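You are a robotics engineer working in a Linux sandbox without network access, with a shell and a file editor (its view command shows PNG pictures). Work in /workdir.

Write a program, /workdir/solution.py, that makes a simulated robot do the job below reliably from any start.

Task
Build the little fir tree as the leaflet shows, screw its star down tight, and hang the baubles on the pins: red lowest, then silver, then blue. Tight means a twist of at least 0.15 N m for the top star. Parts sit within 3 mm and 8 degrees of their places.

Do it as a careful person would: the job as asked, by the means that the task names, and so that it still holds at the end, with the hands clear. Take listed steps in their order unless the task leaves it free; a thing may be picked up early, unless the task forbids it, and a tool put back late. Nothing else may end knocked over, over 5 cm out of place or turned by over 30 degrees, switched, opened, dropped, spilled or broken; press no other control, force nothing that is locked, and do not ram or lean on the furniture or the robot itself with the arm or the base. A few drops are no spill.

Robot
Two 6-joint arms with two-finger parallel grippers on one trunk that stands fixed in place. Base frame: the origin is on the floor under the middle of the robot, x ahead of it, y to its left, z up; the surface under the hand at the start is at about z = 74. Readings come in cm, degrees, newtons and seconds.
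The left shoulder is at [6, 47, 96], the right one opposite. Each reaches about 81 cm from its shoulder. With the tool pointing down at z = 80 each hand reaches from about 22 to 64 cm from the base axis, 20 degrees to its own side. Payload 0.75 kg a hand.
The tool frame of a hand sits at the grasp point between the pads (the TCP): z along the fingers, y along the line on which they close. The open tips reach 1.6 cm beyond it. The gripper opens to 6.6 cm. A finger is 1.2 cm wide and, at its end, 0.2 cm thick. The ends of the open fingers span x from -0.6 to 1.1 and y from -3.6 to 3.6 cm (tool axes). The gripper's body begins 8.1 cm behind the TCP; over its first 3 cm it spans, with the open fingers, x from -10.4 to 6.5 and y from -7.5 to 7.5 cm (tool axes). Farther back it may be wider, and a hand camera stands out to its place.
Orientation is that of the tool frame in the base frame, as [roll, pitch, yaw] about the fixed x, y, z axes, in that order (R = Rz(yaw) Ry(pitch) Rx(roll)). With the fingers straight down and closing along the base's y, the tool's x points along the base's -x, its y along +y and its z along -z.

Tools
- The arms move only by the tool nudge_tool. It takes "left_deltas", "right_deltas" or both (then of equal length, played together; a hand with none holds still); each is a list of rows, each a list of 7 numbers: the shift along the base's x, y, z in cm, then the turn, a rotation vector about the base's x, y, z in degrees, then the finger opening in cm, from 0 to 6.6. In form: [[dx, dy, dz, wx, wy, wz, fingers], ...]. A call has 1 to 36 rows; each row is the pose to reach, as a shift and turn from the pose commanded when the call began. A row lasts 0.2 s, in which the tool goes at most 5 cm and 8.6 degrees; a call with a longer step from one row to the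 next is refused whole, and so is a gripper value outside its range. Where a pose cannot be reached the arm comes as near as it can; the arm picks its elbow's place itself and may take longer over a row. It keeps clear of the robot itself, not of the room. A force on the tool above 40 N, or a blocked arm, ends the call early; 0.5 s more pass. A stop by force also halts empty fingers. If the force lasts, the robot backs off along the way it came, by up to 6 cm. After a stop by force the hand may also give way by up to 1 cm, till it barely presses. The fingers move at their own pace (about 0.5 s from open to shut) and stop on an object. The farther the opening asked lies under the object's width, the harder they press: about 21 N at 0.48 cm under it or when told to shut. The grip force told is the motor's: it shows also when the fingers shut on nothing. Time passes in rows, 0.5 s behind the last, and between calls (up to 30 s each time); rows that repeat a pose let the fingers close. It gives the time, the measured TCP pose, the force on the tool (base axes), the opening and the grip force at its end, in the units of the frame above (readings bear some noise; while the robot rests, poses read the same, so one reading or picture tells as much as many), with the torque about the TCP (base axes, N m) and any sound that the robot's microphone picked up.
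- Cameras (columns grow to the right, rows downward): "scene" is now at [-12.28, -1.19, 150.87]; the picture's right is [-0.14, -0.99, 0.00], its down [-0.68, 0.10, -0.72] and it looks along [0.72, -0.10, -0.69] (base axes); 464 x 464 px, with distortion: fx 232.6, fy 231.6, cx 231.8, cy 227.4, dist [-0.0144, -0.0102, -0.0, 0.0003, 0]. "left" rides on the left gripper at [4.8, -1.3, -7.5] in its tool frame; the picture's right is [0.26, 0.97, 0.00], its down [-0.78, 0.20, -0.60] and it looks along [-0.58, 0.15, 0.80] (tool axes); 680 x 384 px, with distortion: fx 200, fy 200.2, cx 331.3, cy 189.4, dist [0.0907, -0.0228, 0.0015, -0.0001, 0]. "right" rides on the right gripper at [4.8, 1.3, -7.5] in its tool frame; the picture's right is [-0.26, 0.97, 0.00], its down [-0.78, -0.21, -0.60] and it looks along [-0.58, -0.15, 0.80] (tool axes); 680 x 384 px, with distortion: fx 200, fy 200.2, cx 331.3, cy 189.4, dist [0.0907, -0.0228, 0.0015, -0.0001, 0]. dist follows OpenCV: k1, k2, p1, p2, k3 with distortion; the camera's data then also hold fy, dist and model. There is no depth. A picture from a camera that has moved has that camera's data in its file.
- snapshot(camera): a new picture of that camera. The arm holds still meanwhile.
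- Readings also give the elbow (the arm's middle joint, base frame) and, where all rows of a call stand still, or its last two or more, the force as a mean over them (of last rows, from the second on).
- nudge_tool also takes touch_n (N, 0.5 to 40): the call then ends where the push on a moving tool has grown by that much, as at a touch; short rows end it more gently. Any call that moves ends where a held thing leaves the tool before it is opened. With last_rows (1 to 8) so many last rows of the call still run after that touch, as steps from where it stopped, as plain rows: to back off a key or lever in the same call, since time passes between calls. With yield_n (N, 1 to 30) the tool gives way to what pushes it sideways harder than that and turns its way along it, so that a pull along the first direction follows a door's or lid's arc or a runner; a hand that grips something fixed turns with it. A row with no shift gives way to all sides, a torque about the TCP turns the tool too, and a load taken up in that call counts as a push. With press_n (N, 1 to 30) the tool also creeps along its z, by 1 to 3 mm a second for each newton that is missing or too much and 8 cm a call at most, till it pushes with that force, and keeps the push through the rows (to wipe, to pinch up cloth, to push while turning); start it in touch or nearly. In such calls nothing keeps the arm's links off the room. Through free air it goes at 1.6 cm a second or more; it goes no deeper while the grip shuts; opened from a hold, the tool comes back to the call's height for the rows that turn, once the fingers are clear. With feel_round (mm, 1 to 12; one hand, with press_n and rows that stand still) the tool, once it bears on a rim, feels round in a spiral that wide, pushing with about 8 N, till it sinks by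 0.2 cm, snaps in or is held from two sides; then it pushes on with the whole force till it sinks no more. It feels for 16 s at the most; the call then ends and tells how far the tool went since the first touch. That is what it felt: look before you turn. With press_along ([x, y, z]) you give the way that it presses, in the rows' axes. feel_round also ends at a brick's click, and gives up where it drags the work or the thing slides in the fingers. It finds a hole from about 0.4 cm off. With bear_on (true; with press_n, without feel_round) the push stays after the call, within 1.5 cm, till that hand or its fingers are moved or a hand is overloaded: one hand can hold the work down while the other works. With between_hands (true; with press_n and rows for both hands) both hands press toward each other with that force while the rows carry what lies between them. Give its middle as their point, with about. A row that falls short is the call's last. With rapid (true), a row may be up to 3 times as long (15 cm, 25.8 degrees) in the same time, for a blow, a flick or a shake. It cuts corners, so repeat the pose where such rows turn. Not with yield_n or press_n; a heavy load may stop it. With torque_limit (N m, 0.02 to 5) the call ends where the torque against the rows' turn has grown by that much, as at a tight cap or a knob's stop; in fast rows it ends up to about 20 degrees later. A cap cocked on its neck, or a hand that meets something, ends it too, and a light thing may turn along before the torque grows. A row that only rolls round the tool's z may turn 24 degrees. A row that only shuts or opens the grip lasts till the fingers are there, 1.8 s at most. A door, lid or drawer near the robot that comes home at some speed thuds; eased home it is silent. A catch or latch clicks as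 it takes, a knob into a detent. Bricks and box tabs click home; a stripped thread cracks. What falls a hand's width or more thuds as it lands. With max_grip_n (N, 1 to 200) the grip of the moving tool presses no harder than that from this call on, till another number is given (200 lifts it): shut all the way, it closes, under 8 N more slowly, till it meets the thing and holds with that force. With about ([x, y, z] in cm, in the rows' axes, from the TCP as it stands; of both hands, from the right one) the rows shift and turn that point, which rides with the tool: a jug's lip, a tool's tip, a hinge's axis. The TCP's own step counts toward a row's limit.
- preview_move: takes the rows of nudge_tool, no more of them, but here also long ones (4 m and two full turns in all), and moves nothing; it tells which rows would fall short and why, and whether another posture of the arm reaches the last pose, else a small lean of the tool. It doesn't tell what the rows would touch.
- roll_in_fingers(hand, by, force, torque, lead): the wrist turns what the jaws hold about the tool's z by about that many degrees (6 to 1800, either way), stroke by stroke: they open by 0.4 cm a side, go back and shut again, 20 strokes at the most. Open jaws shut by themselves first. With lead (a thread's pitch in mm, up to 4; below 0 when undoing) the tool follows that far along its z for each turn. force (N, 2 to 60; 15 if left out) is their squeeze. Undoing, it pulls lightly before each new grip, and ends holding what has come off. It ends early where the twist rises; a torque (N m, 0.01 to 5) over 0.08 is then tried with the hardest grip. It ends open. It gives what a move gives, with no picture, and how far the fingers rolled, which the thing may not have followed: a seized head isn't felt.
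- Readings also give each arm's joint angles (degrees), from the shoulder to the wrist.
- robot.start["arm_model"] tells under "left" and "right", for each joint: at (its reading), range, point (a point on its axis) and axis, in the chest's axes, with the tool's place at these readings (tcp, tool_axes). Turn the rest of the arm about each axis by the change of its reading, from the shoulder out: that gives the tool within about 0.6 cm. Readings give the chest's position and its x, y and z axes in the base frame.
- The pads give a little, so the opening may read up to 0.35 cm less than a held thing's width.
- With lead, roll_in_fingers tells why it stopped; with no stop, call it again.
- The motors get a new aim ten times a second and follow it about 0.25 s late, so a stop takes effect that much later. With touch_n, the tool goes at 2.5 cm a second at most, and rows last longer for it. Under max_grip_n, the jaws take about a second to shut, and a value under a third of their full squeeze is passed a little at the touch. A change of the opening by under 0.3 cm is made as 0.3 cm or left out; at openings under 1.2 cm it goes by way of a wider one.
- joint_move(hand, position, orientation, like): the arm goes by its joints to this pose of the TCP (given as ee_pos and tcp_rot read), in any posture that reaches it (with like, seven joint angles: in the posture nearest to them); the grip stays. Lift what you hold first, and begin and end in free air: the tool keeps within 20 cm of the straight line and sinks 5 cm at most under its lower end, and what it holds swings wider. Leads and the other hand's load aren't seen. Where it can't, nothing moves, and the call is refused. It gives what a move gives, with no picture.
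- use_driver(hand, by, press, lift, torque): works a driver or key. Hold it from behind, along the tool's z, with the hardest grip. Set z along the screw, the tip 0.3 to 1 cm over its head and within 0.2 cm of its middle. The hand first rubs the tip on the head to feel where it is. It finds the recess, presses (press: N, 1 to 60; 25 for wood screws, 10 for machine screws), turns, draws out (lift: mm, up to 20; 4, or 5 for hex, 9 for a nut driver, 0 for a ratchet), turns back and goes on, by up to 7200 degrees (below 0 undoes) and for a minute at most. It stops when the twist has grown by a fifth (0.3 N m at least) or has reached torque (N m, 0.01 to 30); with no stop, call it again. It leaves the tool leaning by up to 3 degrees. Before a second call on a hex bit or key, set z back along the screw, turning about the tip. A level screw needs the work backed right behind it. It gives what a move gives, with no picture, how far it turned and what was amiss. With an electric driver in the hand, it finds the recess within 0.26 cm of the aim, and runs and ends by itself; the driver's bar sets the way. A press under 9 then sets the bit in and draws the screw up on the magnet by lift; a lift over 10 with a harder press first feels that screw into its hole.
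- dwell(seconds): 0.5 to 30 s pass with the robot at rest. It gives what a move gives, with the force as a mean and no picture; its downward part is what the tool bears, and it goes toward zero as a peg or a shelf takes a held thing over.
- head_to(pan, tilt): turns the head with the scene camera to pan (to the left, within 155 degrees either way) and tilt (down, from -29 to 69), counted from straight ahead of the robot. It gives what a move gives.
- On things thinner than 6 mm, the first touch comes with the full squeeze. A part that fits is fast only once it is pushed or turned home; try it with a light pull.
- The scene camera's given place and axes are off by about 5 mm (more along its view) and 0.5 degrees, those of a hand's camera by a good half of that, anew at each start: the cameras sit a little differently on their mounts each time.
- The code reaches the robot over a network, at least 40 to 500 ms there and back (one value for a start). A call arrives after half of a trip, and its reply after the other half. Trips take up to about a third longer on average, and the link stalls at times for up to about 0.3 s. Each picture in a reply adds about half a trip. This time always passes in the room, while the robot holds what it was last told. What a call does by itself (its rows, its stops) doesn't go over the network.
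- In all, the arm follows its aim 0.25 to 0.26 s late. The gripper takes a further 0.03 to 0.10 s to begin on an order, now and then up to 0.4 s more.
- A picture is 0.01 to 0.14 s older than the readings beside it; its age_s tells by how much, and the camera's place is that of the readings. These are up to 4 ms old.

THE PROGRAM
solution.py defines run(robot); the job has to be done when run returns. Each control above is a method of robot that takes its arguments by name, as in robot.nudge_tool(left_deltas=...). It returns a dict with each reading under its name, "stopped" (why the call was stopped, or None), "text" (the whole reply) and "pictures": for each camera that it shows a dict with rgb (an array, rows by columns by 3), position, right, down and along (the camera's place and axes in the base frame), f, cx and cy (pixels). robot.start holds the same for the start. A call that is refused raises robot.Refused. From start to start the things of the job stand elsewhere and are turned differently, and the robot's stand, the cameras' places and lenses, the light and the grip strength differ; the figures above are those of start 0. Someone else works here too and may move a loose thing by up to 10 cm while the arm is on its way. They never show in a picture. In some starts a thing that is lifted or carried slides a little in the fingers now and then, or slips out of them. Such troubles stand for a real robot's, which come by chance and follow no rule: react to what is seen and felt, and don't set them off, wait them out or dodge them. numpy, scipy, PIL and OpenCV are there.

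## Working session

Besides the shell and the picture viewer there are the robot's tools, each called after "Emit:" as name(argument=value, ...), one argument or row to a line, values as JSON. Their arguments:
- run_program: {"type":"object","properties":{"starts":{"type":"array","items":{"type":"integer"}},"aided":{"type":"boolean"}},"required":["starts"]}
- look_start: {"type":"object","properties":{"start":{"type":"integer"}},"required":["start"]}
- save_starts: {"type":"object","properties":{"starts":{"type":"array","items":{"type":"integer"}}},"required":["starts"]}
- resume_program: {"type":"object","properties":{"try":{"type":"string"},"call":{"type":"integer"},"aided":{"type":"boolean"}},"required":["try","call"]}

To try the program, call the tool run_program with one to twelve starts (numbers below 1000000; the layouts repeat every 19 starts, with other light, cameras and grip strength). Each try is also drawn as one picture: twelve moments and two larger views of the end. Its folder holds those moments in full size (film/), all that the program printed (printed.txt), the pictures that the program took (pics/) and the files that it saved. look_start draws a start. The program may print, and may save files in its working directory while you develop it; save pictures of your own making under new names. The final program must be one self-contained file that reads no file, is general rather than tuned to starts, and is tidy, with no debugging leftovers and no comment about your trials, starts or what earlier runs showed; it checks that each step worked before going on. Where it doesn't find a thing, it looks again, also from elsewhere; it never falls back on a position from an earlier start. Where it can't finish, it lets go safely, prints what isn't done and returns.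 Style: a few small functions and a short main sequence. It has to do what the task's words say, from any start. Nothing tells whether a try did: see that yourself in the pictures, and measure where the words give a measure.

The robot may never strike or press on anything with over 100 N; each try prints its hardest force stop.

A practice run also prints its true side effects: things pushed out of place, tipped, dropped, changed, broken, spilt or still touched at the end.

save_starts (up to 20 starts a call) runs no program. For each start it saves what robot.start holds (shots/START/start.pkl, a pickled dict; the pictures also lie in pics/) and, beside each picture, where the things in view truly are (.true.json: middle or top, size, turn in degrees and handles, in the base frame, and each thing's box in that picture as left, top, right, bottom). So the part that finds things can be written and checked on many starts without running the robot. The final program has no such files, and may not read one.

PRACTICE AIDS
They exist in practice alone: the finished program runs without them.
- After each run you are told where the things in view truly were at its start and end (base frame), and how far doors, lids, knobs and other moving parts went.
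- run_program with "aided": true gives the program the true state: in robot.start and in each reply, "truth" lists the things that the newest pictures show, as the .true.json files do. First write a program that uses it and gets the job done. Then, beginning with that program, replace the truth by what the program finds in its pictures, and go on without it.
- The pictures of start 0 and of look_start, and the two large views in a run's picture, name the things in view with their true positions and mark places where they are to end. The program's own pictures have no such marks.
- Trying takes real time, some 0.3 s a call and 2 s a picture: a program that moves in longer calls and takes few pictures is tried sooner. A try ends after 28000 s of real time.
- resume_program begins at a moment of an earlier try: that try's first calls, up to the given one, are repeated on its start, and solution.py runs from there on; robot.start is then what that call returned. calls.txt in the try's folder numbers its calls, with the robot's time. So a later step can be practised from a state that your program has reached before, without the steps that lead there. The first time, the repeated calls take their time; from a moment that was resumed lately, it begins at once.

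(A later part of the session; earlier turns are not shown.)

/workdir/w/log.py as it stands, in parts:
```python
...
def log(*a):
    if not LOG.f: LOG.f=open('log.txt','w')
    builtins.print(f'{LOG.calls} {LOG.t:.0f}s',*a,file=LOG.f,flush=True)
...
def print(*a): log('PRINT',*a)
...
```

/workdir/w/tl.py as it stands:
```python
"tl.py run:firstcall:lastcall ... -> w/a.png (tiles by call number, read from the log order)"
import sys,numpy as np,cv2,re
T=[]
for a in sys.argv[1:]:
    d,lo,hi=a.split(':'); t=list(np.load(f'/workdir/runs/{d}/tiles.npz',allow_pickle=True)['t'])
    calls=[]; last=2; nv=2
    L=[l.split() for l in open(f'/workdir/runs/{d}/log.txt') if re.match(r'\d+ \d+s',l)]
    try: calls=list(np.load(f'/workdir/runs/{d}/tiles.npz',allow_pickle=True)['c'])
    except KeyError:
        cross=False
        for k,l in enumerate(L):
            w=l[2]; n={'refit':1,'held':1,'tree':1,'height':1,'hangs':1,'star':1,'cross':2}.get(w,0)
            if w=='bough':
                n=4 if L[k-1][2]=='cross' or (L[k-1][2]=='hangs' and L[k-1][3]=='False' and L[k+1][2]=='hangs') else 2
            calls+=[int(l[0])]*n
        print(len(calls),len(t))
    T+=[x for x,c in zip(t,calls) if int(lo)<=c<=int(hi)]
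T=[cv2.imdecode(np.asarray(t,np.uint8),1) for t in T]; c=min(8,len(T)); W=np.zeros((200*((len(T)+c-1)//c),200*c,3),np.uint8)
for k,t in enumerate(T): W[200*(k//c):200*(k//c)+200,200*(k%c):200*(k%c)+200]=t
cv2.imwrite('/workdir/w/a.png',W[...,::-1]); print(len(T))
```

View /workdir/w/a.png

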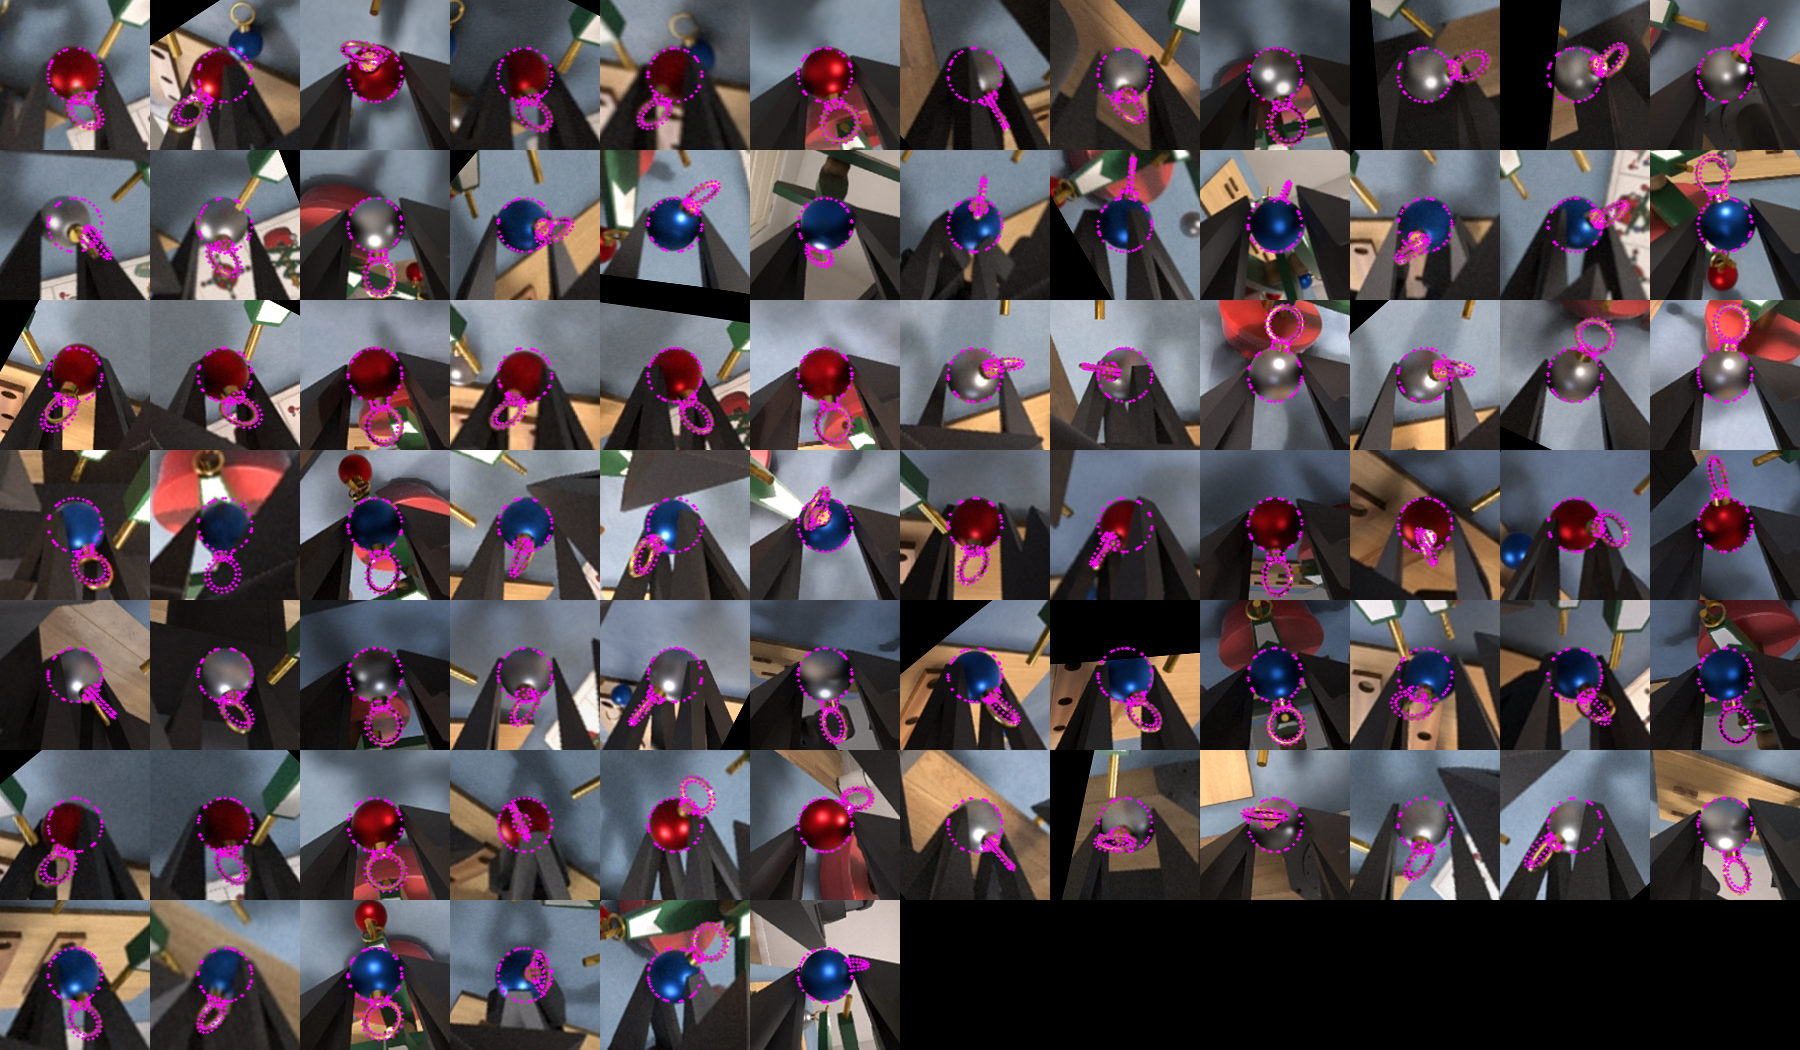

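```bash
cd /workdir; python w/tl.py 027_start56:618:654 027_start59:623:655
```

```text
52
```

View /workdir/w/a.png

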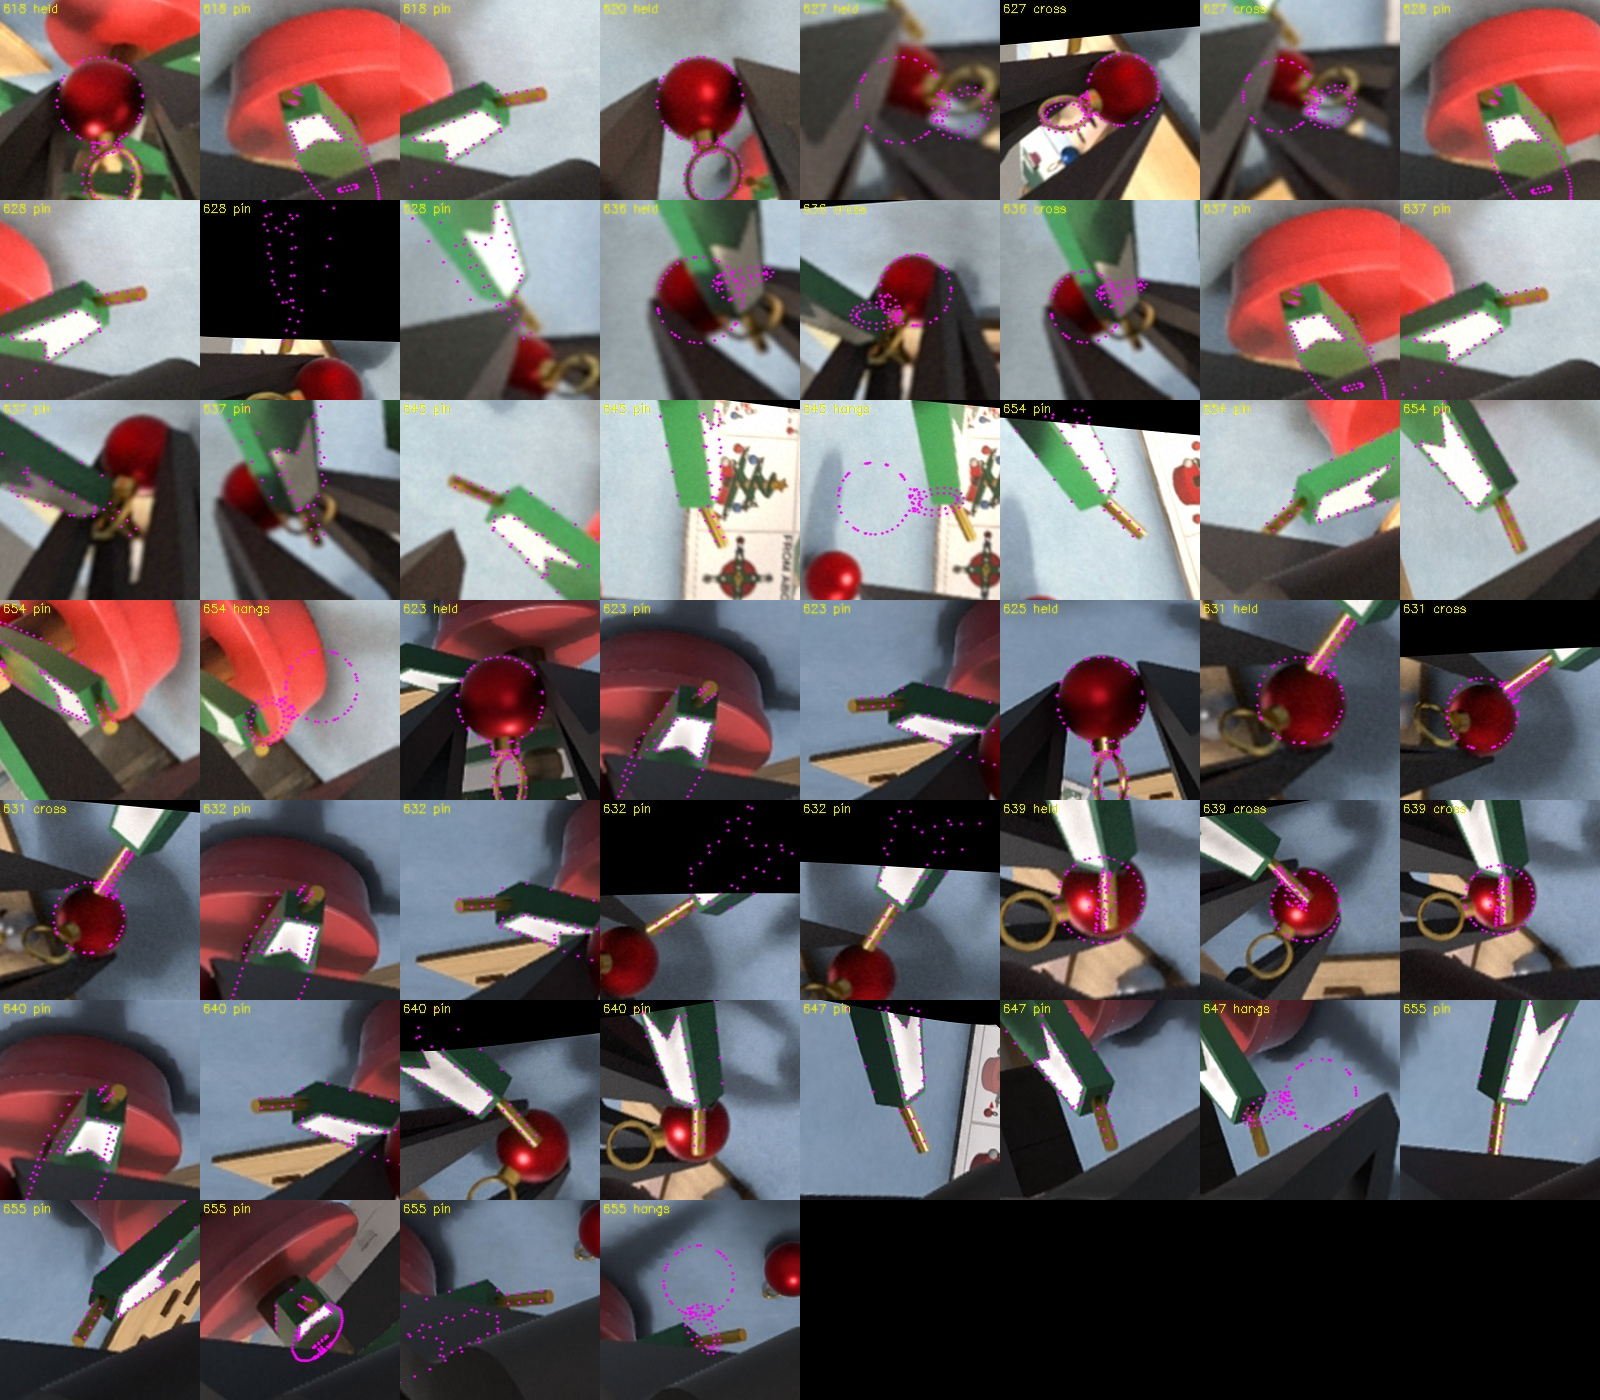

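```bash
cd /workdir; python - <<'E'
import re,glob,numpy as np
for f in sorted(glob.glob('runs/027*/log.txt')):
    n=0
    L=open(f).read().split('\n')
    for k,l in enumerate(L):
        m=re.match(r'(\d+) \d+s held (\w+) bauble (\d) (\S+) \[(.*)\]',l)
        if m:
            d=np.array(m[5].split(),float); n+=m[3]=='3'
            if np.linalg.norm(d[3:])>20: print(f[5:16],l[:110],'|',L[k+1][-30:],'|',L[k+3][-30:])
    print(f,n)
E
cat w/src/20_view.py | sed -n 1,140p
```

```text
027_start38 660 1430s held red bauble 3 0.56 [ -0.14   0.02   0.03 -43.91   7.45   5.22] | cross [-0.09  0.08 -0.11] 0.41 | 61 1436s ring [4.62 0.08 0.1 ]
027_start38 668 1451s held red bauble 3 0.57 [ 0.2  -0.    0.03 34.89 -4.83 -2.  ] | cross [ 0.03  0.16 -0.01] 0.59 | 1458s ring [ 0.54  0.21 -0.25]
027_start38 851 1952s held silver bauble 3 0.59 [   0.04    0.16   -0.08 -123.03    2.76  129.65] | cross [-0.13 -0.06 -0.1 ] 0.46 | 1959s ring [ 3.91 -0.05 -0.07]
runs/027_start38/log.txt 12
027_start51 788 1876s held blue bauble 3 0.60 [   0.01   -0.      0.01  -97.58  -57.99 -122.94] | cross [-0.02  0.03  0.21] 0.57 | 89 1880s ring [4.05 0.16 0.  ]
runs/027_start51/log.txt 12
runs/027_start53/log.txt 0
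027_start56 573 1232s held red bauble 3 0.53 [  -0.08   -0.      0.01 -155.6   -68.86   46.45] | 2s cross [0.11 0.19 0.35] 0.45 | 1244s ring [ 0.99 -0.04 -0.11]
027_start56 636 1417s held red bauble 3 0.54 [   0.03   -0.09    0.03  -95.63   13.02 -101.11] | cross [-0.11 -0.02  0.13] 0.35 | 1424s ring [-0.42  0.42 -0.15]
runs/027_start56/log.txt 14
runs/027_start57/log.txt 12
027_start58 598 1324s held red bauble 3 0.00 [ -1.52   0.03   0.15 -93.16   3.92  10.05] | cross [-0.94  0.22 -0.9 ] 0.30 | 1330s ring [ 8.01  0.12 -1.37]
027_start58 607 1356s held red bauble 3 0.00 [-0.82 -0.03 -0.12 15.79 -1.48 53.4 ] | cross [ 0.67 -0.41  0.17] 0.32 | 1362s ring [ 4.09  0.55 -0.65]
027_start58 618 1394s held red bauble 3 0.45 [  0.11   0.02  -0.01 -21.74 -90.76  16.52] | 4s cross [1.25 0.31 1.52] 0.56 | 621 1401s way cost 1.58
027_start58 623 1408s held red bauble 1 0.18 [ 0.37  0.    0.06 12.   -0.53 21.07] | 623 1408s way cost 1.39 | .06 -0.04] f [-2.5 -0.8  1.2] 
027_start58 981 2371s held blue bauble 3 0.45 [   0.01    0.17    0.02   57.1  -135.02   -7.9 ] | cross [-0.59 -0.42  0.73] 0.29 | 2376s ring [ 3.95  2.03 -4.19]
027_start58 989 2394s held blue bauble 3 0.18 [  0.03  -0.05  -0.06 -74.76 -33.87  11.06] | cross [-0.16 -0.08  0.09] 0.41 | 3  -0.48 -18.55  14.49 -44.6 ]
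027_start58 996 2410s held blue bauble 1 0.44 [  0.1    0.03  -0.48 -18.55  14.49 -44.6 ] | 1   0.21 -21.85   4.5   20.53] |  room to place the blue bauble
027_start58 1001 2424s held blue bauble 2 0.56 [ -0.12  -0.01   0.21 -21.85   4.5   20.53] |  0.32 -0.19  0.01 -0.02 -0.21] | 1002 2427s handover
027_start58 1008 2443s held blue bauble 3 0.55 [  -0.01    0.12   -0.04 -145.08   41.13  -25.02] | cross [-0.14 -0.04  0.13] 0.29 | -0.03 -0.32  3.94 -3.79  0.48]
runs/027_start58/log.txt 18
027_start59 631 1457s held red bauble 3 0.58 [  0.18   0.21  -0.01 -72.06  82.79 -53.83] | 7s cross [0.18 0.01 0.02] 0.65 | 1464s ring [ 1.37 -0.63 -1.47]
027_start59 639 1480s held red bauble 3 0.49 [ -0.22  -0.12  -0.03  92.73 -88.39 -41.39] | cross [ 0.09  0.09 -0.2 ] 0.44 | 1486s ring [ 1.06 -0.17  0.05]
027_start59 835 1985s held blue bauble 3 0.56 [  -0.01    0.14    0.02  -61.89   82.72 -114.37] | cross [-0.01  0.13  0.34] 0.35 | 1994s ring [ 1.96  0.06 -5.21]
027_start59 842 2004s held blue bauble 2 0.53 [ -0.12  -0.12   0.12  -5.99  35.29 -13.05] | -0.   -0.05 -0.01 -0.   -0.14] | 843 2006s handover
027_start59 850 2031s held blue bauble 3 0.44 [ 0.02  0.09  0.04 67.28  1.94  1.71] | cross [ 0.08 -0.11  0.1 ] 0.44 | 853 2037s way cost 1.95
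027_start59 855 2044s held blue bauble 1 0.39 [ 0.35 -0.06 -0.42  3.4  33.16  3.9 ] | 855 2044s way cost 1.88 | 857 2052s way cost 1.91
runs/027_start59/log.txt 17
runs/027_start62/log.txt 0
# ---------------------------------------------------------------- pictures

class Map:
    """An image, kept in whole numbers to save memory."""

    def __init__(self, image, kind=np.uint8, scale=1):
        self.image, self.scale = image if scale == 1 else kind(image * scale + 0.5), np.float32(scale)

    def at(self, pixels):
        """Its values at these pixels; 0 outside it."""
        flat = np.float32(pixels).reshape(-1, 2)
        values = cv2.remap(self.image, np.resize(flat, (len(flat) // 512 + 1, 512, 2)), None, cv2.INTER_LINEAR)
        channels = self.image.shape[2:]
        return values.reshape((-1,) + channels)[:len(flat)].reshape(pixels.shape[:-1] + channels) / self.scale


class View:
    """A picture and where it was taken from; `arm` is given for a hand camera."""

    def __init__(self, picture, arm=None):
        self.arm, self.rgb, self.maps = arm, np.asarray(picture['rgb'], np.uint8), {}
        self.focal = np.array([picture['f'], picture['fy']])
        self.centre = np.array([picture['cx'], picture['cy']])
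        self.distortion = np.array(picture['dist'], float)
        self.pose = camera_pose(picture)
        if arm:
            self.joints = arm.backward(self.pose @ inverse(arm.given_mount))
            self.locate()
            self.hands = [(arm.mount, arm.width, []), (inverse(arm.partner.pose) @ self.pose, arm.partner.width, BODY)]
        else:
            self.maps['clear'] = np.ones(self.rgb.shape[:2], np.uint8)

    def locate(self):
        self.pose = self.arm.pose_at(self.joints) @ self.arm.mount

    def within(self, frame):
        """The same picture, with its pose counted from that frame."""
        twin = copy.copy(self)
        twin.pose = inverse(frame) @ self.pose
        return twin

    def without(self, balls):
        """The same picture, with what lies behind these balls masked."""
        twin = copy.copy(self)
        twin.maps = {'clear': self.clear.copy()}
        for ball_, pixel in zip(balls, self.project(balls[:, :3])):
            radius = 1.3 * self.focal[0] * ball_[3] / length(ball_[:3] - self.eye)
            cv2.circle(twin.clear, pixel.astype(int).tolist(), int(min(radius, 150)), 0, -1)
        return twin

    @property
    def eye(self):
        return place(self.pose)

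    def project(self, points):
        local = (points - self.eye) @ self.pose[:3, :3]
        flat = local[..., :2] / np.maximum(local[..., 2:], 1e-3)
        r2 = (flat ** 2).sum(-1, keepdims=True)
        k1, k2, p1, p2, k3 = self.distortion
        inner = np.minimum(r2, 3.2)
        pixels = flat * (1 + inner * (k1 + inner * (k2 + inner * k3)) + 2 * (flat @ [p2, p1])[..., None]) + r2 * [p2, p1]
        return np.where(r2 < 3.2, pixels * self.focal + self.centre, -1000.0)

    def rays(self, pixels):
        """Directions of pixels in the camera's own frame."""
        flat = cv2.undistortPoints(((pixels - self.centre) / self.focal)[:, None], np.eye(3), self.distortion)
        return unit(np.c_[flat[:, 0], np.ones(len(pixels))])

    @property
    def clear(self):
        """1 where the hands don't hide the view."""
        if 'clear' not in self.maps:
            height, width = self.rgb.shape[:2]
            rays = self.rays(grid(np.arange(0, height, 4) + 1.5, np.arange(0, width, 4) + 1.5)[:, ::-1])
            hidden = False
            for lens, opening, body in self.hands:
                eye, ways = place(lens), rays @ lens[:3, :3].T
                for side in ([1, 1, 1], [1, -1, 1]):
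                    hidden = hidden | FINGER.crossed(eye * side - opening / 2 * Y, ways * side, margin=0.12)
                for hull in body:
                    hidden = hidden | hull.crossed(eye, ways, margin=0.3)
            self.maps['clear'] = cv2.resize(np.uint8(~hidden).reshape(-1, (width + 3) // 4), (width, height))
        return self.maps['clear']

    def sees(self, points):
        return Map(self.clear).at(self.project(points)) > 0

    @property
    def smooth(self):
        gains = self.arm.gains if self.arm else 1
        return np.minimum(cv2.GaussianBlur(np.float32(self.rgb), (0, 0), 0.6) * gains, 255)

    @property
    def colours(self):
        """The smoothed picture, with a fourth channel that is 1 where the fingers don't hide it."""
        if 'colours' not in self.maps:
            self.maps['colours'] = Map(np.dstack([self.smooth, self.clear]), np.uint16, 250)
        return self.maps['colours']

    @property
    def stains(self):
        """From 0 to 1: thin gold, dark spots, plain gold and green; the fifth channel marks clear pixels."""
        if 'stains' not in self.maps:
            logs = np.log(self.smooth + 8)
            yellow, dark = logs[..., 1] - logs[..., 2], -logs[..., 0]
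            wire = cv2.morphologyEx(yellow, cv2.MORPH_TOPHAT, np.ones((9, 9))) / 0.16 - 0.25
            hole = cv2.morphologyEx(dark, cv2.MORPH_TOPHAT, np.ones((35, 35))) / 0.4 - 0.3
            green = np.minimum(yellow, logs[..., 1] + dark) / 0.1 - 0.2
            stains = np.dstack([wire, hole, yellow / 0.3 - 1.3, green]).clip(0, 1)
            self.maps['stains'] = Map(np.dstack([cv2.GaussianBlur(stains, (0, 0), 0.8), self.clear]), np.uint8, 250)
        return self.maps['stains']

    def edge_map(self, blur):
        """Edge strength as 1 plus a vector at twice the edge normal's angle; the third channel marks clear pixels."""
        if blur not in self.maps:
            rgb = cv2.GaussianBlur(np.float32(self.rgb), (0, 0), 0.8)
            level = cv2.blur(rgb.mean(2), (5, 5)) + 25
            dx, dy = (cv2.Sobel(rgb, -1, k, 1 - k) / 8 for k in (1, 0))
            xx, xy, yy = ((a * b).sum(2) for a, b in ((dx, dx), (dx, dy), (dy, dy)))
            field = np.dstack([xx - yy, 2 * xy]) * (self.clear / (xx + yy + (0.05 * level) ** 2))[..., None]
            self.maps[blur] = Map(np.dstack([1 + (cv2.GaussianBlur(field, (0, 0), blur) if blur else field), self.clear]), np.uint8, 125)
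        return self.maps[blur]


# ------------------------------------------------------------- calibration

def match_features(views):
    """Pairs of sightings of one spot: two view numbers and two rays each."""
    sift = cv2.SIFT_create(1500, contrastThreshold=0.01, enable_precise_upscale=True)
    found = []
    for view in views:
        grey = cv2.cvtColor(view.rgb, cv2.COLOR_RGB2GRAY)
        spots, codes = sift.detectAndCompute(grey, view.clear.astype(np.uint8))
        codes = np.sqrt(codes / codes.sum(1, keepdims=True))
        found.append((view.rays(np.array([spot.pt for spot in spots])), codes))
    pairs = []
    for i, j in itertools.combinations(range(len(views)), 2):
        (rays_i, codes_i), (rays_j, codes_j) = found[i], found[j]
        gap = 1 - codes_i @ codes_j.T
        best, two = gap.argmin(1), np.partition(gap, 1, axis=1)[:, :2]
```

```bash
cd /workdir; cat w/src/30_shapes.py; cat w/t28.py; cat w/dev.py
```

```text
# ------------------------------------------------------------------ shapes
# A shape is a list of edge samples. A row holds a point, the edge's direction, the
# normals of the two faces that meet there, a radius (for round bodies) and a weight.
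# A round body's edge shows from all sides, unless its "normals" are made by `shadowed`.

def edges(points, directions, face=0.0, other=0.0, radius=0.0, weight=1.0):
    rows = np.zeros((len(points), 14))
    rows[:, 0:3], rows[:, 3:6], rows[:, 6:9], rows[:, 9:12] = points, unit(directions), face, other
    rows[:, 12], rows[:, 13] = radius, weight
    return rows


def rod(a, b, radius, spacing=0.3):
    points = between(a, b, spacing)
    return np.concatenate([edges(points, np.subtract(b, a), radius=r) for r in (radius, -radius)])


def ball(radius, count=40):
    return edges(np.zeros((count, 3)), directions(count), radius=radius)


def directions(count):
    """Evenly spread unit vectors."""
    k = np.arange(count)
    z = 1 - (2 * k + 1) / count
    return np.c_[np.sqrt(1 - z * z) * np.cos(2.39996 * k), np.sqrt(1 - z * z) * np.sin(2.39996 * k), z]


def rim(radius, z, rise, other_rise, count=20, weight=1.0):
    """A circular edge between two faces whose normals rise by so many degrees."""
    out = circle(1, 0, count)
    faces = [out * np.cos(a) + Z * np.sin(a) for a in np.radians([rise, other_rise])]
    return edges(circle(radius, z, count), np.cross(Z, out), *faces, weight=weight)


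def contour(corners, z, up, spacing, walls=True, weight=1.0):
    """The edges of a level face, given anticlockwise; `up` is 1 or -1."""
    corners = np.c_[corners, np.full(len(corners), z)]
    sides = zip(corners, np.roll(corners, -1, 0))
    return np.concatenate([edges(between(a, b, spacing), b - a, up * Z, unit(np.cross(b - a, Z)) if walls else up * Z,
                                 weight=weight) for a, b in sides])


def slab(corners, low, high, spacing):
    return np.r_[contour(corners, high, 1, spacing), contour(corners, low, -1, spacing)]


def posed(shape, pose):
    vectors = shape[:, 3:12].reshape(-1, 3) @ pose[:3, :3].T
    return np.c_[carry(pose, shape[:, :3]), vectors.reshape(-1, 9), shape[:, 12:]]


def shadowed(points, radius):
    """Vectors whose product with the way to the eye is under -1 where a ball at the origin hides these points."""
    return points / np.sqrt(length(points) ** 2 - radius ** 2)[:, None]


def mirrored(half):
    """A full outline from its first quarter."""
    right = np.r_[np.array(half) * [1, -1], np.array(half)[::-1]]
    return np.r_[right, -right]


def outline(shape, poses, eye):
    """Where the edges show from `eye`: points, directions across and along them, and weights."""
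    sight = unit(carry(inverse(poses), eye[None]) - shape[:, :3])
    facing = np.maximum((sight * shape[:, 6:9]).sum(-1), (sight * shape[:, 9:12]).sum(-1))
    weights = shape[:, 13] * (facing > np.where(shape[:, 12], -1, 0.05))
    across = unit(np.cross(shape[:, 3:6], sight))
    axes = np.swapaxes(poses[..., :3, :3], -1, -2)
    points = carry(poses, shape[:, :3] + shape[:, 12:13] * across)
    return points, across @ axes, np.cross(sight, across) @ axes, weights


def evidence(shape, poses, views, blur=0):
    """How well the pictures show the shape at each pose (up to 1), and how many views of it that rests on."""
    total, count = 0.0, 0.0
    for view in views:
        points, _, along, weights = outline(shape, poses, view.eye)
        pixels = view.project(points)
        run = unit(view.project(points + 0.05 * along) - pixels)
        found = view.edge_map(blur).at(pixels) - np.float32([1, 1, 0])
        weights = weights * found[..., 2] * np.minimum(1, 20 / length(points - view.eye)) ** 2
        match = found[..., 0] * (run[..., 1] ** 2 - run[..., 0] ** 2) - found[..., 1] * 2 * run[..., 0] * run[..., 1]
        total, count = total + (weights * match).sum(-1), count + weights.sum(-1)
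    whole = 0.6 * shape[:, 13].sum()
    return total / (count + 0.4 * whole), count / whole


def best_of(shape, poses, views, blur):
    poses = poses.reshape(-1, 4, 4)
    scores = [evidence(shape, piece, views, blur)[0] for piece in np.array_split(poses, len(poses) // 500 + 1)]
    return poses[np.concatenate(scores).argmax()]


def marks(points, stain, normal=0.0):
    """Points that show a stain, on a face with this normal or from all sides."""
    return np.c_[points, np.broadcast_to(normal, np.shape(points)), np.tile(np.eye(4)[stain], (len(points), 1))]


def staining(spots, poses, views, doubt=0.1):
    """How much of the marks the pictures show at each pose, from 0 to 1; `doubt` counts against hidden ones."""
    total, count = 0.0, 0.0
    for view in views:
        points = carry(poses, spots[:, :3])
        facing = (unit(carry(inverse(poses), view.eye[None]) - spots[:, :3]) * spots[:, 3:6]).sum(-1)
        found = view.stains.at(view.project(points))
        weights = (facing > np.where(length(spots[:, 3:6]) == 1, 0.25, -1)) * found[..., 4] * np.minimum(1, 20 / length(points - view.eye)) ** 2
        total, count = total + (weights * (found[..., :4] * spots[:, 6:]).sum(-1)).mean(-1), count + weights.mean(-1)
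    return (total + 0.05) / (count + doubt)


def edge_offsets(shape, pose, view, reach):
    """For each edge in sight: its point, the way across it, how far that way it is seen, and a weight."""
    points, across, along, weights = outline(shape, pose, view.eye)
    pixel = length(points - view.eye) / view.focal[0]
    steps = np.maximum(reach, 1.8 * pixel)[:, None] * np.linspace(-1.5, 1.5, 25)
    probes = points[:, None] + steps[..., None] * across[:, None]
    colours = view.colours.at(view.project(probes + np.multiply.outer([-1, 0, 1], pixel[:, None] * along)[:, :, None])).mean(0)
    slope = length(colours[:, 2:, :3] - colours[:, :-2, :3]) * (colours[:, 2:, 3] * colours[:, :-2, 3] > 0.99)
    slope *= (pixel / (steps[:, 2] - steps[:, 0]))[:, None] / (colours[:, 10:15, :3].mean((1, 2))[:, None] + 25)
    inner = slope[:, 1:-1]
    peaks = (inner > slope[:, :-2]) & (inner >= slope[:, 2:]) & (slope[:, :-2] * slope[:, 2:] > 0)
    merit = peaks * inner / (inner + 0.06) * np.exp(-np.linspace(-1.25, 1.25, 21) ** 2)
    row, best = np.arange(len(points)), merit.argmax(1)
    before, top, after = (slope[row, best + k] for k in range(3))
    fine = 0.5 * (after - before) / np.maximum(2 * top - before - after, 1e-6)
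    offsets = steps[row, best + 2] + fine * (steps[:, 1] - steps[:, 0])
    weights = weights * merit[row, best] ** 2 / pixel ** 2
    keep = weights > 0
    return points[keep], across[keep], offsets[keep], weights[keep]


def fit(shape, pose, views, spread=(1, 1, 1, 30, 30, 30), reach=0.5, rounds=10):
    """Moves the pose until the shape's edges lie on those in the pictures, within about `spread` of the guess."""
    guess, stiffness = pose, np.asarray(spread, float) ** -2.0
    for tolerance in np.geomspace(reach, 0.08, rounds):
        points, across, offsets, weights = map(np.concatenate, zip(*[edge_offsets(shape, pose, view, tolerance) for view in views]))
        slopes = np.c_[across, np.radians(np.cross(points - place(pose), across))]
        strain, step = difference(pose, guess), np.zeros(6)
        for scale in (1.0, 0.5, 0.35):
            trust = 0.2 * weights / (1 + ((offsets - slopes @ step) / (scale * tolerance)) ** 2)
            step = np.linalg.solve(slopes.T @ (slopes * trust[:, None]) + np.diag(stiffness),
                                   slopes.T @ (trust * offsets) - stiffness * strain)
        pose = moved(pose, step)
    return pose


src=open('/workdir/w/t27.py').read().split("if __name__")[0]; exec(src)
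T={}
for k in (1,2): T.update(pickle.load(open(f'/workdir/w/rings{k}.pkl','rb'))[0])
for run,n,kind,H,own,V,W,was in cases(sys.argv[1:]):
    best=T[run,n]; res=[]
    for a in (3,10,20,45,90):
        p=Part(kind,np.eye(4)); p.base=H; p.seat=shift(unit(place(H.mount))*RANDOM.normal()*.15*[1,0,1])@best@turn(a*unit(RANDOM.normal(size=3)))
        S=cross_check(p,V); res.append((kind.shown(p.pose,[own]+S),p.seat))
    print(run[-2:],n,kind.name[:4],*[f'{s:.2f}/{length(place(P@shift(RING*Z))-place(best@shift(RING*Z))):.1f}/{abs(wrap(angle(P[:3,0],best[:3,0]),180)):.0f}' for s,P in res],sep='  ',flush=True)
import pickle,time,glob,sys,os
for f in sorted(glob.glob('/workdir/w/src/*.py')): exec(compile(open(f).read(),f,'exec'))
np.set_printoptions(precision=2, suppress=True, linewidth=200)
warnings.simplefilter('ignore')
class Fake: pass
def load(s,name='data.pkl'):
    f=sorted(glob.glob(f'/workdir/runs/*_start{s}/{name}'))[-1]; D=pickle.load(open(f,'rb'))
    rb=Fake(); rb.start=D.get('start') or pickle.load(open(f'/workdir/shots/{s}/start.pkl','rb'))
    arms=[Arm(rb,'left'),Arm(rb,'right')]
    arms[0].partner,arms[1].partner=arms[::-1]
    for a,(o,m) in zip(arms,D['cal']): a.offsets,a.mount=o,m
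    views=[]
    for e in D['log']:
        a=arms[e['arm']=='right']; a.width=e['width']; a.partner.joints,a.partner.width=e['other'],e['ow']; v=View(e['pic'],a); v.tag=e['tag']; v.e=e; views.append(v)
    return D,arms,views
def sheet(ims,cols,out='/workdir/w/a.png'):
    h=max(i.shape[0] for i in ims); w=max(i.shape[1] for i in ims); W=np.zeros((h*((len(ims)+cols-1)//cols),w*cols,3),np.uint8)
    for k,i in enumerate(ims): W[h*(k//cols):h*(k//cols)+i.shape[0],w*(k%cols):w*(k%cols)+i.shape[1]]=i
    cv2.imwrite(out,W[...,::-1])
def virtual(v,centre,half,n=240,up=Z):
    "picture re-aimed at centre, upright, spanning +-half cm; returns image and projector"
    z=unit(centre-v.eye); x=unit(np.cross(z,up)); y=np.cross(z,x); d=length(centre-v.eye)
    g=(np.arange(n)+.5)/n*2*half-half; P=centre+g[None,:,None]*x+g[:,None,None]*y
    uv=v.project(P).astype(np.float32); im=cv2.remap(v.rgb,uv[...,0],uv[...,1],cv2.INTER_CUBIC)
    def pr(p):
        q=p-v.eye; s=d/(q@z); return (np.stack([q@x*s,q@y*s],-1)+half)/(2*half)*n-.5
    return im,pr
def dots(im,uv,c=(255,0,255),r=1):
    for u in np.reshape(uv,(-1,2)): 
        if np.all(abs(u)<5000): cv2.circle(im,(int(round(u[0]*8)),int(round(u[1]*8))),int(r*8),c,-1,cv2.LINE_AA,3)

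def show(shape,pose,v,half=3,n=264,label=None):
    im,pr=virtual(v,place(pose),half,n); p,_,_,w=outline(shape,pose,v.eye); dots(im,pr(p[w>0]),r=.9)
    if label: cv2.putText(im,label,(2,12),0,.42,(255,255,0))
    return im
def near(views,c,n=4,far=40):
    return sorted([v for v in views if v.sees(c) and length(v.eye-c)<far],key=lambda v:length(v.eye-c))[:n]
import json
KINDS={k.name:k for k in KIT+[STAND]}
class LOG: pass
def loadrun(run,k=0):
    "room at mark k (name or index) of a run"
    ST=pickle.load(open(os.path.join('/workdir/runs',run,'states.pkl'),'rb')); S=ST[k][1] if isinstance(k,int) else dict(ST)[k]
    rb=Fake(); rb.start=dict(pickle.load(open('/workdir/shots/0/start.pkl','rb')),**S['start'])
    room=Room(rb); room.front=S['front']; room.steps=[Hull(p) for p in S['steps']]; room.solids=[Hull(p) for p in S['solids']]
    for a,d in zip(room.arms,S['arms']): a.__dict__.update(d); a.joints=a.goal
    room.parts=[Part(KINDS[n],T) for n,b,T in S['parts']]; room.stand=room.parts[0]
    for p,(n,b,T) in zip(room.parts,S['parts']): p.base={None:None,'stand':room.stand,'left':room.arms[0],'right':room.arms[1]}[b]
    room.stacked=sorted((p for p in room.on(room.stand) if p.kind in STACK),key=lambda p:p.seat[2,3])
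    room.run=run; room.call=S['call']; return room
def pics(room,first=1,last=10**6,width=OPEN):
    "hand views of the run (partner at rest)"
    V=[]
    N=[int(l.split()[0]) for l in open(f'/workdir/runs/{room.run}/calls.txt') if 'snapshot' in l]
    F=sorted((f for f in glob.glob(f'/workdir/runs/{room.run}/pics/*.json') if 'true' not in f),key=lambda f:int(os.path.basename(f).split('_')[0]))
    for n,f in zip(N[::-1],F[::-1]):
        c=os.path.basename(f)[:-5].split('_')[1]
        if c=='scene' or not first<=int(n)<=last: continue
        p=json.load(open(f)); p['rgb']=cv2.imread(f[:-4]+'png')[...,::-1].copy(); a=room.arms[c=='right']; a.width=width; j=a.partner.joints; a.partner.joints=a.partner.solve(a.partner.rest); v=View(p,a); a.partner.joints=j; v.n=int(n); V.insert(0,v)
    return V
```

```bash
cd /workdir; cat w/t27.py; python w/tl.py 027_start58:585:623 027_start58:970:1001 027_start59:825:842; awk '($1>=580 && $1<=625) || ($1>=968 && $1<=1010)' runs/027_start58/log.txt | cut -c1-150
```

```text
exec(open('/workdir/w/t26.py').read().split("ims=[]")[0])
def cases(runs):
  for run in runs:
    room=loadrun(run,0); L=[l.split() for l in open(f'/workdir/runs/{run}/log.txt')]
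    for k,l in enumerate(L):
        if len(l)>2 and l[2]=='cross' and L[k-1][4]=='bauble':
            n=int(l[0]); kind=KINDS[L[k-1][3]+' bauble']; R=raw(run,n-8,n)[-3:]
            H=room.arms[R[2][0]=='right']; O=H.partner; H.width=2.42; O.width=3
            H.joints=H.backward(camera_pose(R[2][1])@inverse(H.given_mount)); V=[View(p,O) for c,p in R[:2]]
            O.joints=V[1].joints; own=View(R[2][1],H); H.look=lambda own=own:own
            sh=np.array(' '.join(l[3:]).split(']')[0].replace('[','').split(),float)
            yield run,n,kind,H,own,V,[v.within(shift(-sh)).within(H.pose) for v in V]+[own.within(H.pose)],float(L[k-1][6])
def ringscore(kind,poses,views):
    total,count=0,0; spots=kind.marks
    for view in views:
        points = carry(poses, spots[:, :3])
        facing = (unit(carry(inverse(poses), view.eye[None]) - spots[:, :3]) * spots[:, 3:6]).sum(-1)
        found = view.stains.at(view.project(points))
        weights = (facing > -1) * found[..., 4] * np.minimum(1, 20 / length(points - view.eye)) ** 2
        total, count = total + (weights * found[..., 0]).mean(-1), count + weights.mean(-1)
    return total,count
if __name__=='__main__':
  ims=[]; out={}
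  for run,n,kind,H,own,V,W,was in cases(sys.argv[2:]):
    c=fit(kind.blob,best_of(kind.blob,shift(grid(np.arange(-1,1.5,.1),[0],np.arange(0,1.8,.1))),W,1),W,(.3,.04,.3,.1,.1,.1),reach=.25)
    ways = directions(1200)[:, None]; G=(shift(place(c)) @ spin(2, heading(ways)) @ spin(1, angle(ways, Z)) @ spin(2, np.arange(0, 180, 20))).reshape(-1,4,4)
    t,k=ringscore(kind,G,W); s=t/(k+1); o=np.argsort(-s)
    P=settle(kind,G[o[:30]],W,(.1,.04,.1,30,30,30)); far=length(place(G@shift(RING*Z))-place(P@shift(RING*Z)))>1.2
    t1,k1=ringscore(kind,P,W); j=np.flatnonzero(far)[s[far].argmax()]
    print(run[-2:],n,kind.name[:4],'was %.2f now %.2f  ring %.2f/%.2f -> %.2f | other %.2f/%.2f -> %.2f shown %.2f gap %.1f'%(was,kind.shown(P,W),t1,k1,t1/(k1+1),t[j],k[j],s[j],kind.shown(G[j],W),hand_gap(inverse(G[j]),2.5,kind.balls[1:])),flush=True)
    out[run,n]=P
    for v in W: ims.append(show(kind.shape,P,v,3.6,150))
  pickle.dump((out,ims),open(f'/workdir/w/rings{sys.argv[1]}.pkl','wb'))
58
582 1299s closed red bauble right 2.44 [0.14 0.11 0.11]
584 1301s held red bauble 1 0.62 [-0.01 -0.01 -0.11 -4.61  1.63  0.23]
584 1301s way cost 0.06
588 1309s held red bauble 2 0.67 [ 0.06 -0.01 -0.04 -1.13  0.43  0.01]
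588 1309s bough True 0.27 [-0.02 -0.5  -0.45 -0.01 -0.    5.93]
588 1309s way cost 0.10
590 1312s held red bauble 1 0.55 [-0.04 -0.    0.09  4.64 -4.71  0.66]
590 1312s way cost 0.17
592 1315s held red bauble 1 0.55 [ 0.03 -0.   -0.03  1.1  -1.56  0.91]
598 1324s held red bauble 3 0.00 [ -1.52   0.03   0.15 -93.16   3.92  10.05]
598 1324s cross [-0.94  0.22 -0.9 ] 0.30
599 1330s bough True 0.27 [ 0.02 -0.47 -0.2  -0.   -0.    3.13]
599 1330s ring [ 8.01  0.12 -1.37]
599 1330s way cost 1.62
607 1356s held red bauble 3 0.00 [-0.82 -0.03 -0.12 15.79 -1.48 53.4 ]
607 1356s cross [ 0.67 -0.41  0.17] 0.32
608 1362s bough True 0.33 [-0.06 -0.49  0.05 -0.01 -0.01  1.34]
608 1362s ring [ 4.09  0.55 -0.65]
609 1364s PRINT the ring of the red bauble missed the pin
610 1365s handover
610 1365s PRINT the red bauble sits badly in the hand
611 1370s handover
618 1394s held red bauble 3 0.45 [  0.11   0.02  -0.01 -21.74 -90.76  16.52]
618 1394s cross [1.25 0.31 1.52] 0.56
620 1400s PRINT the red bauble is not where it was
621 1401s way cost 1.58
623 1408s held red bauble 1 0.18 [ 0.37  0.    0.06 12.   -0.53 21.07]
623 1408s way cost 1.39
625 1410s held red bauble 1 0.07 [-0.08 -0.   -0.07  0.    0.    0.  ]
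969 2347s held blue bauble 1 0.56 [-0.03  0.    0.16 -0.57  0.34 -0.68]
969 2347s way cost 0.63
973 2359s held blue bauble 2 0.20 [ 0.03 -0.01 -0.18  1.25  0.74 -0.22]
973 2359s bough True 0.73 [-0.01 -0.2   0.03 -0.01  0.01  0.73]
973 2359s way cost 0.69
975 2363s held blue bauble 1 0.50 [ 0.07 -0.01 -0.13 -3.26  1.31  2.05]
981 2371s held blue bauble 3 0.45 [   0.01    0.17    0.02   57.1  -135.02   -7.9 ]
981 2371s cross [-0.59 -0.42  0.73] 0.29
982 2376s bough True 0.53 [-0.02  0.04 -0.01 -0.01  0.01 -0.35]
982 2376s ring [ 3.95  2.03 -4.19]
982 2376s PRINT no room to place the blue bauble
983 2378s handover
989 2394s held blue bauble 3 0.18 [  0.03  -0.05  -0.06 -74.76 -33.87  11.06]
989 2394s cross [-0.16 -0.08  0.09] 0.41
993 2407s closed blue bauble left 2.44 [ 0.01 -0.08  0.06]
996 2410s held blue bauble 1 0.44 [  0.1    0.03  -0.48 -18.55  14.49 -44.6 ]
1001 2424s held blue bauble 2 0.56 [ -0.12  -0.01   0.21 -21.85   4.5   20.53]
1001 2424s bough True 0.70 [ 0.01  0.32 -0.19  0.01 -0.02 -0.21]
1001 2424s PRINT no room to place the blue bauble
1002 2427s handover
1008 2443s held blue bauble 3 0.55 [  -0.01    0.12   -0.04 -145.08   41.13  -25.02]
1008 2443s cross [-0.14 -0.04  0.13] 0.29
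```

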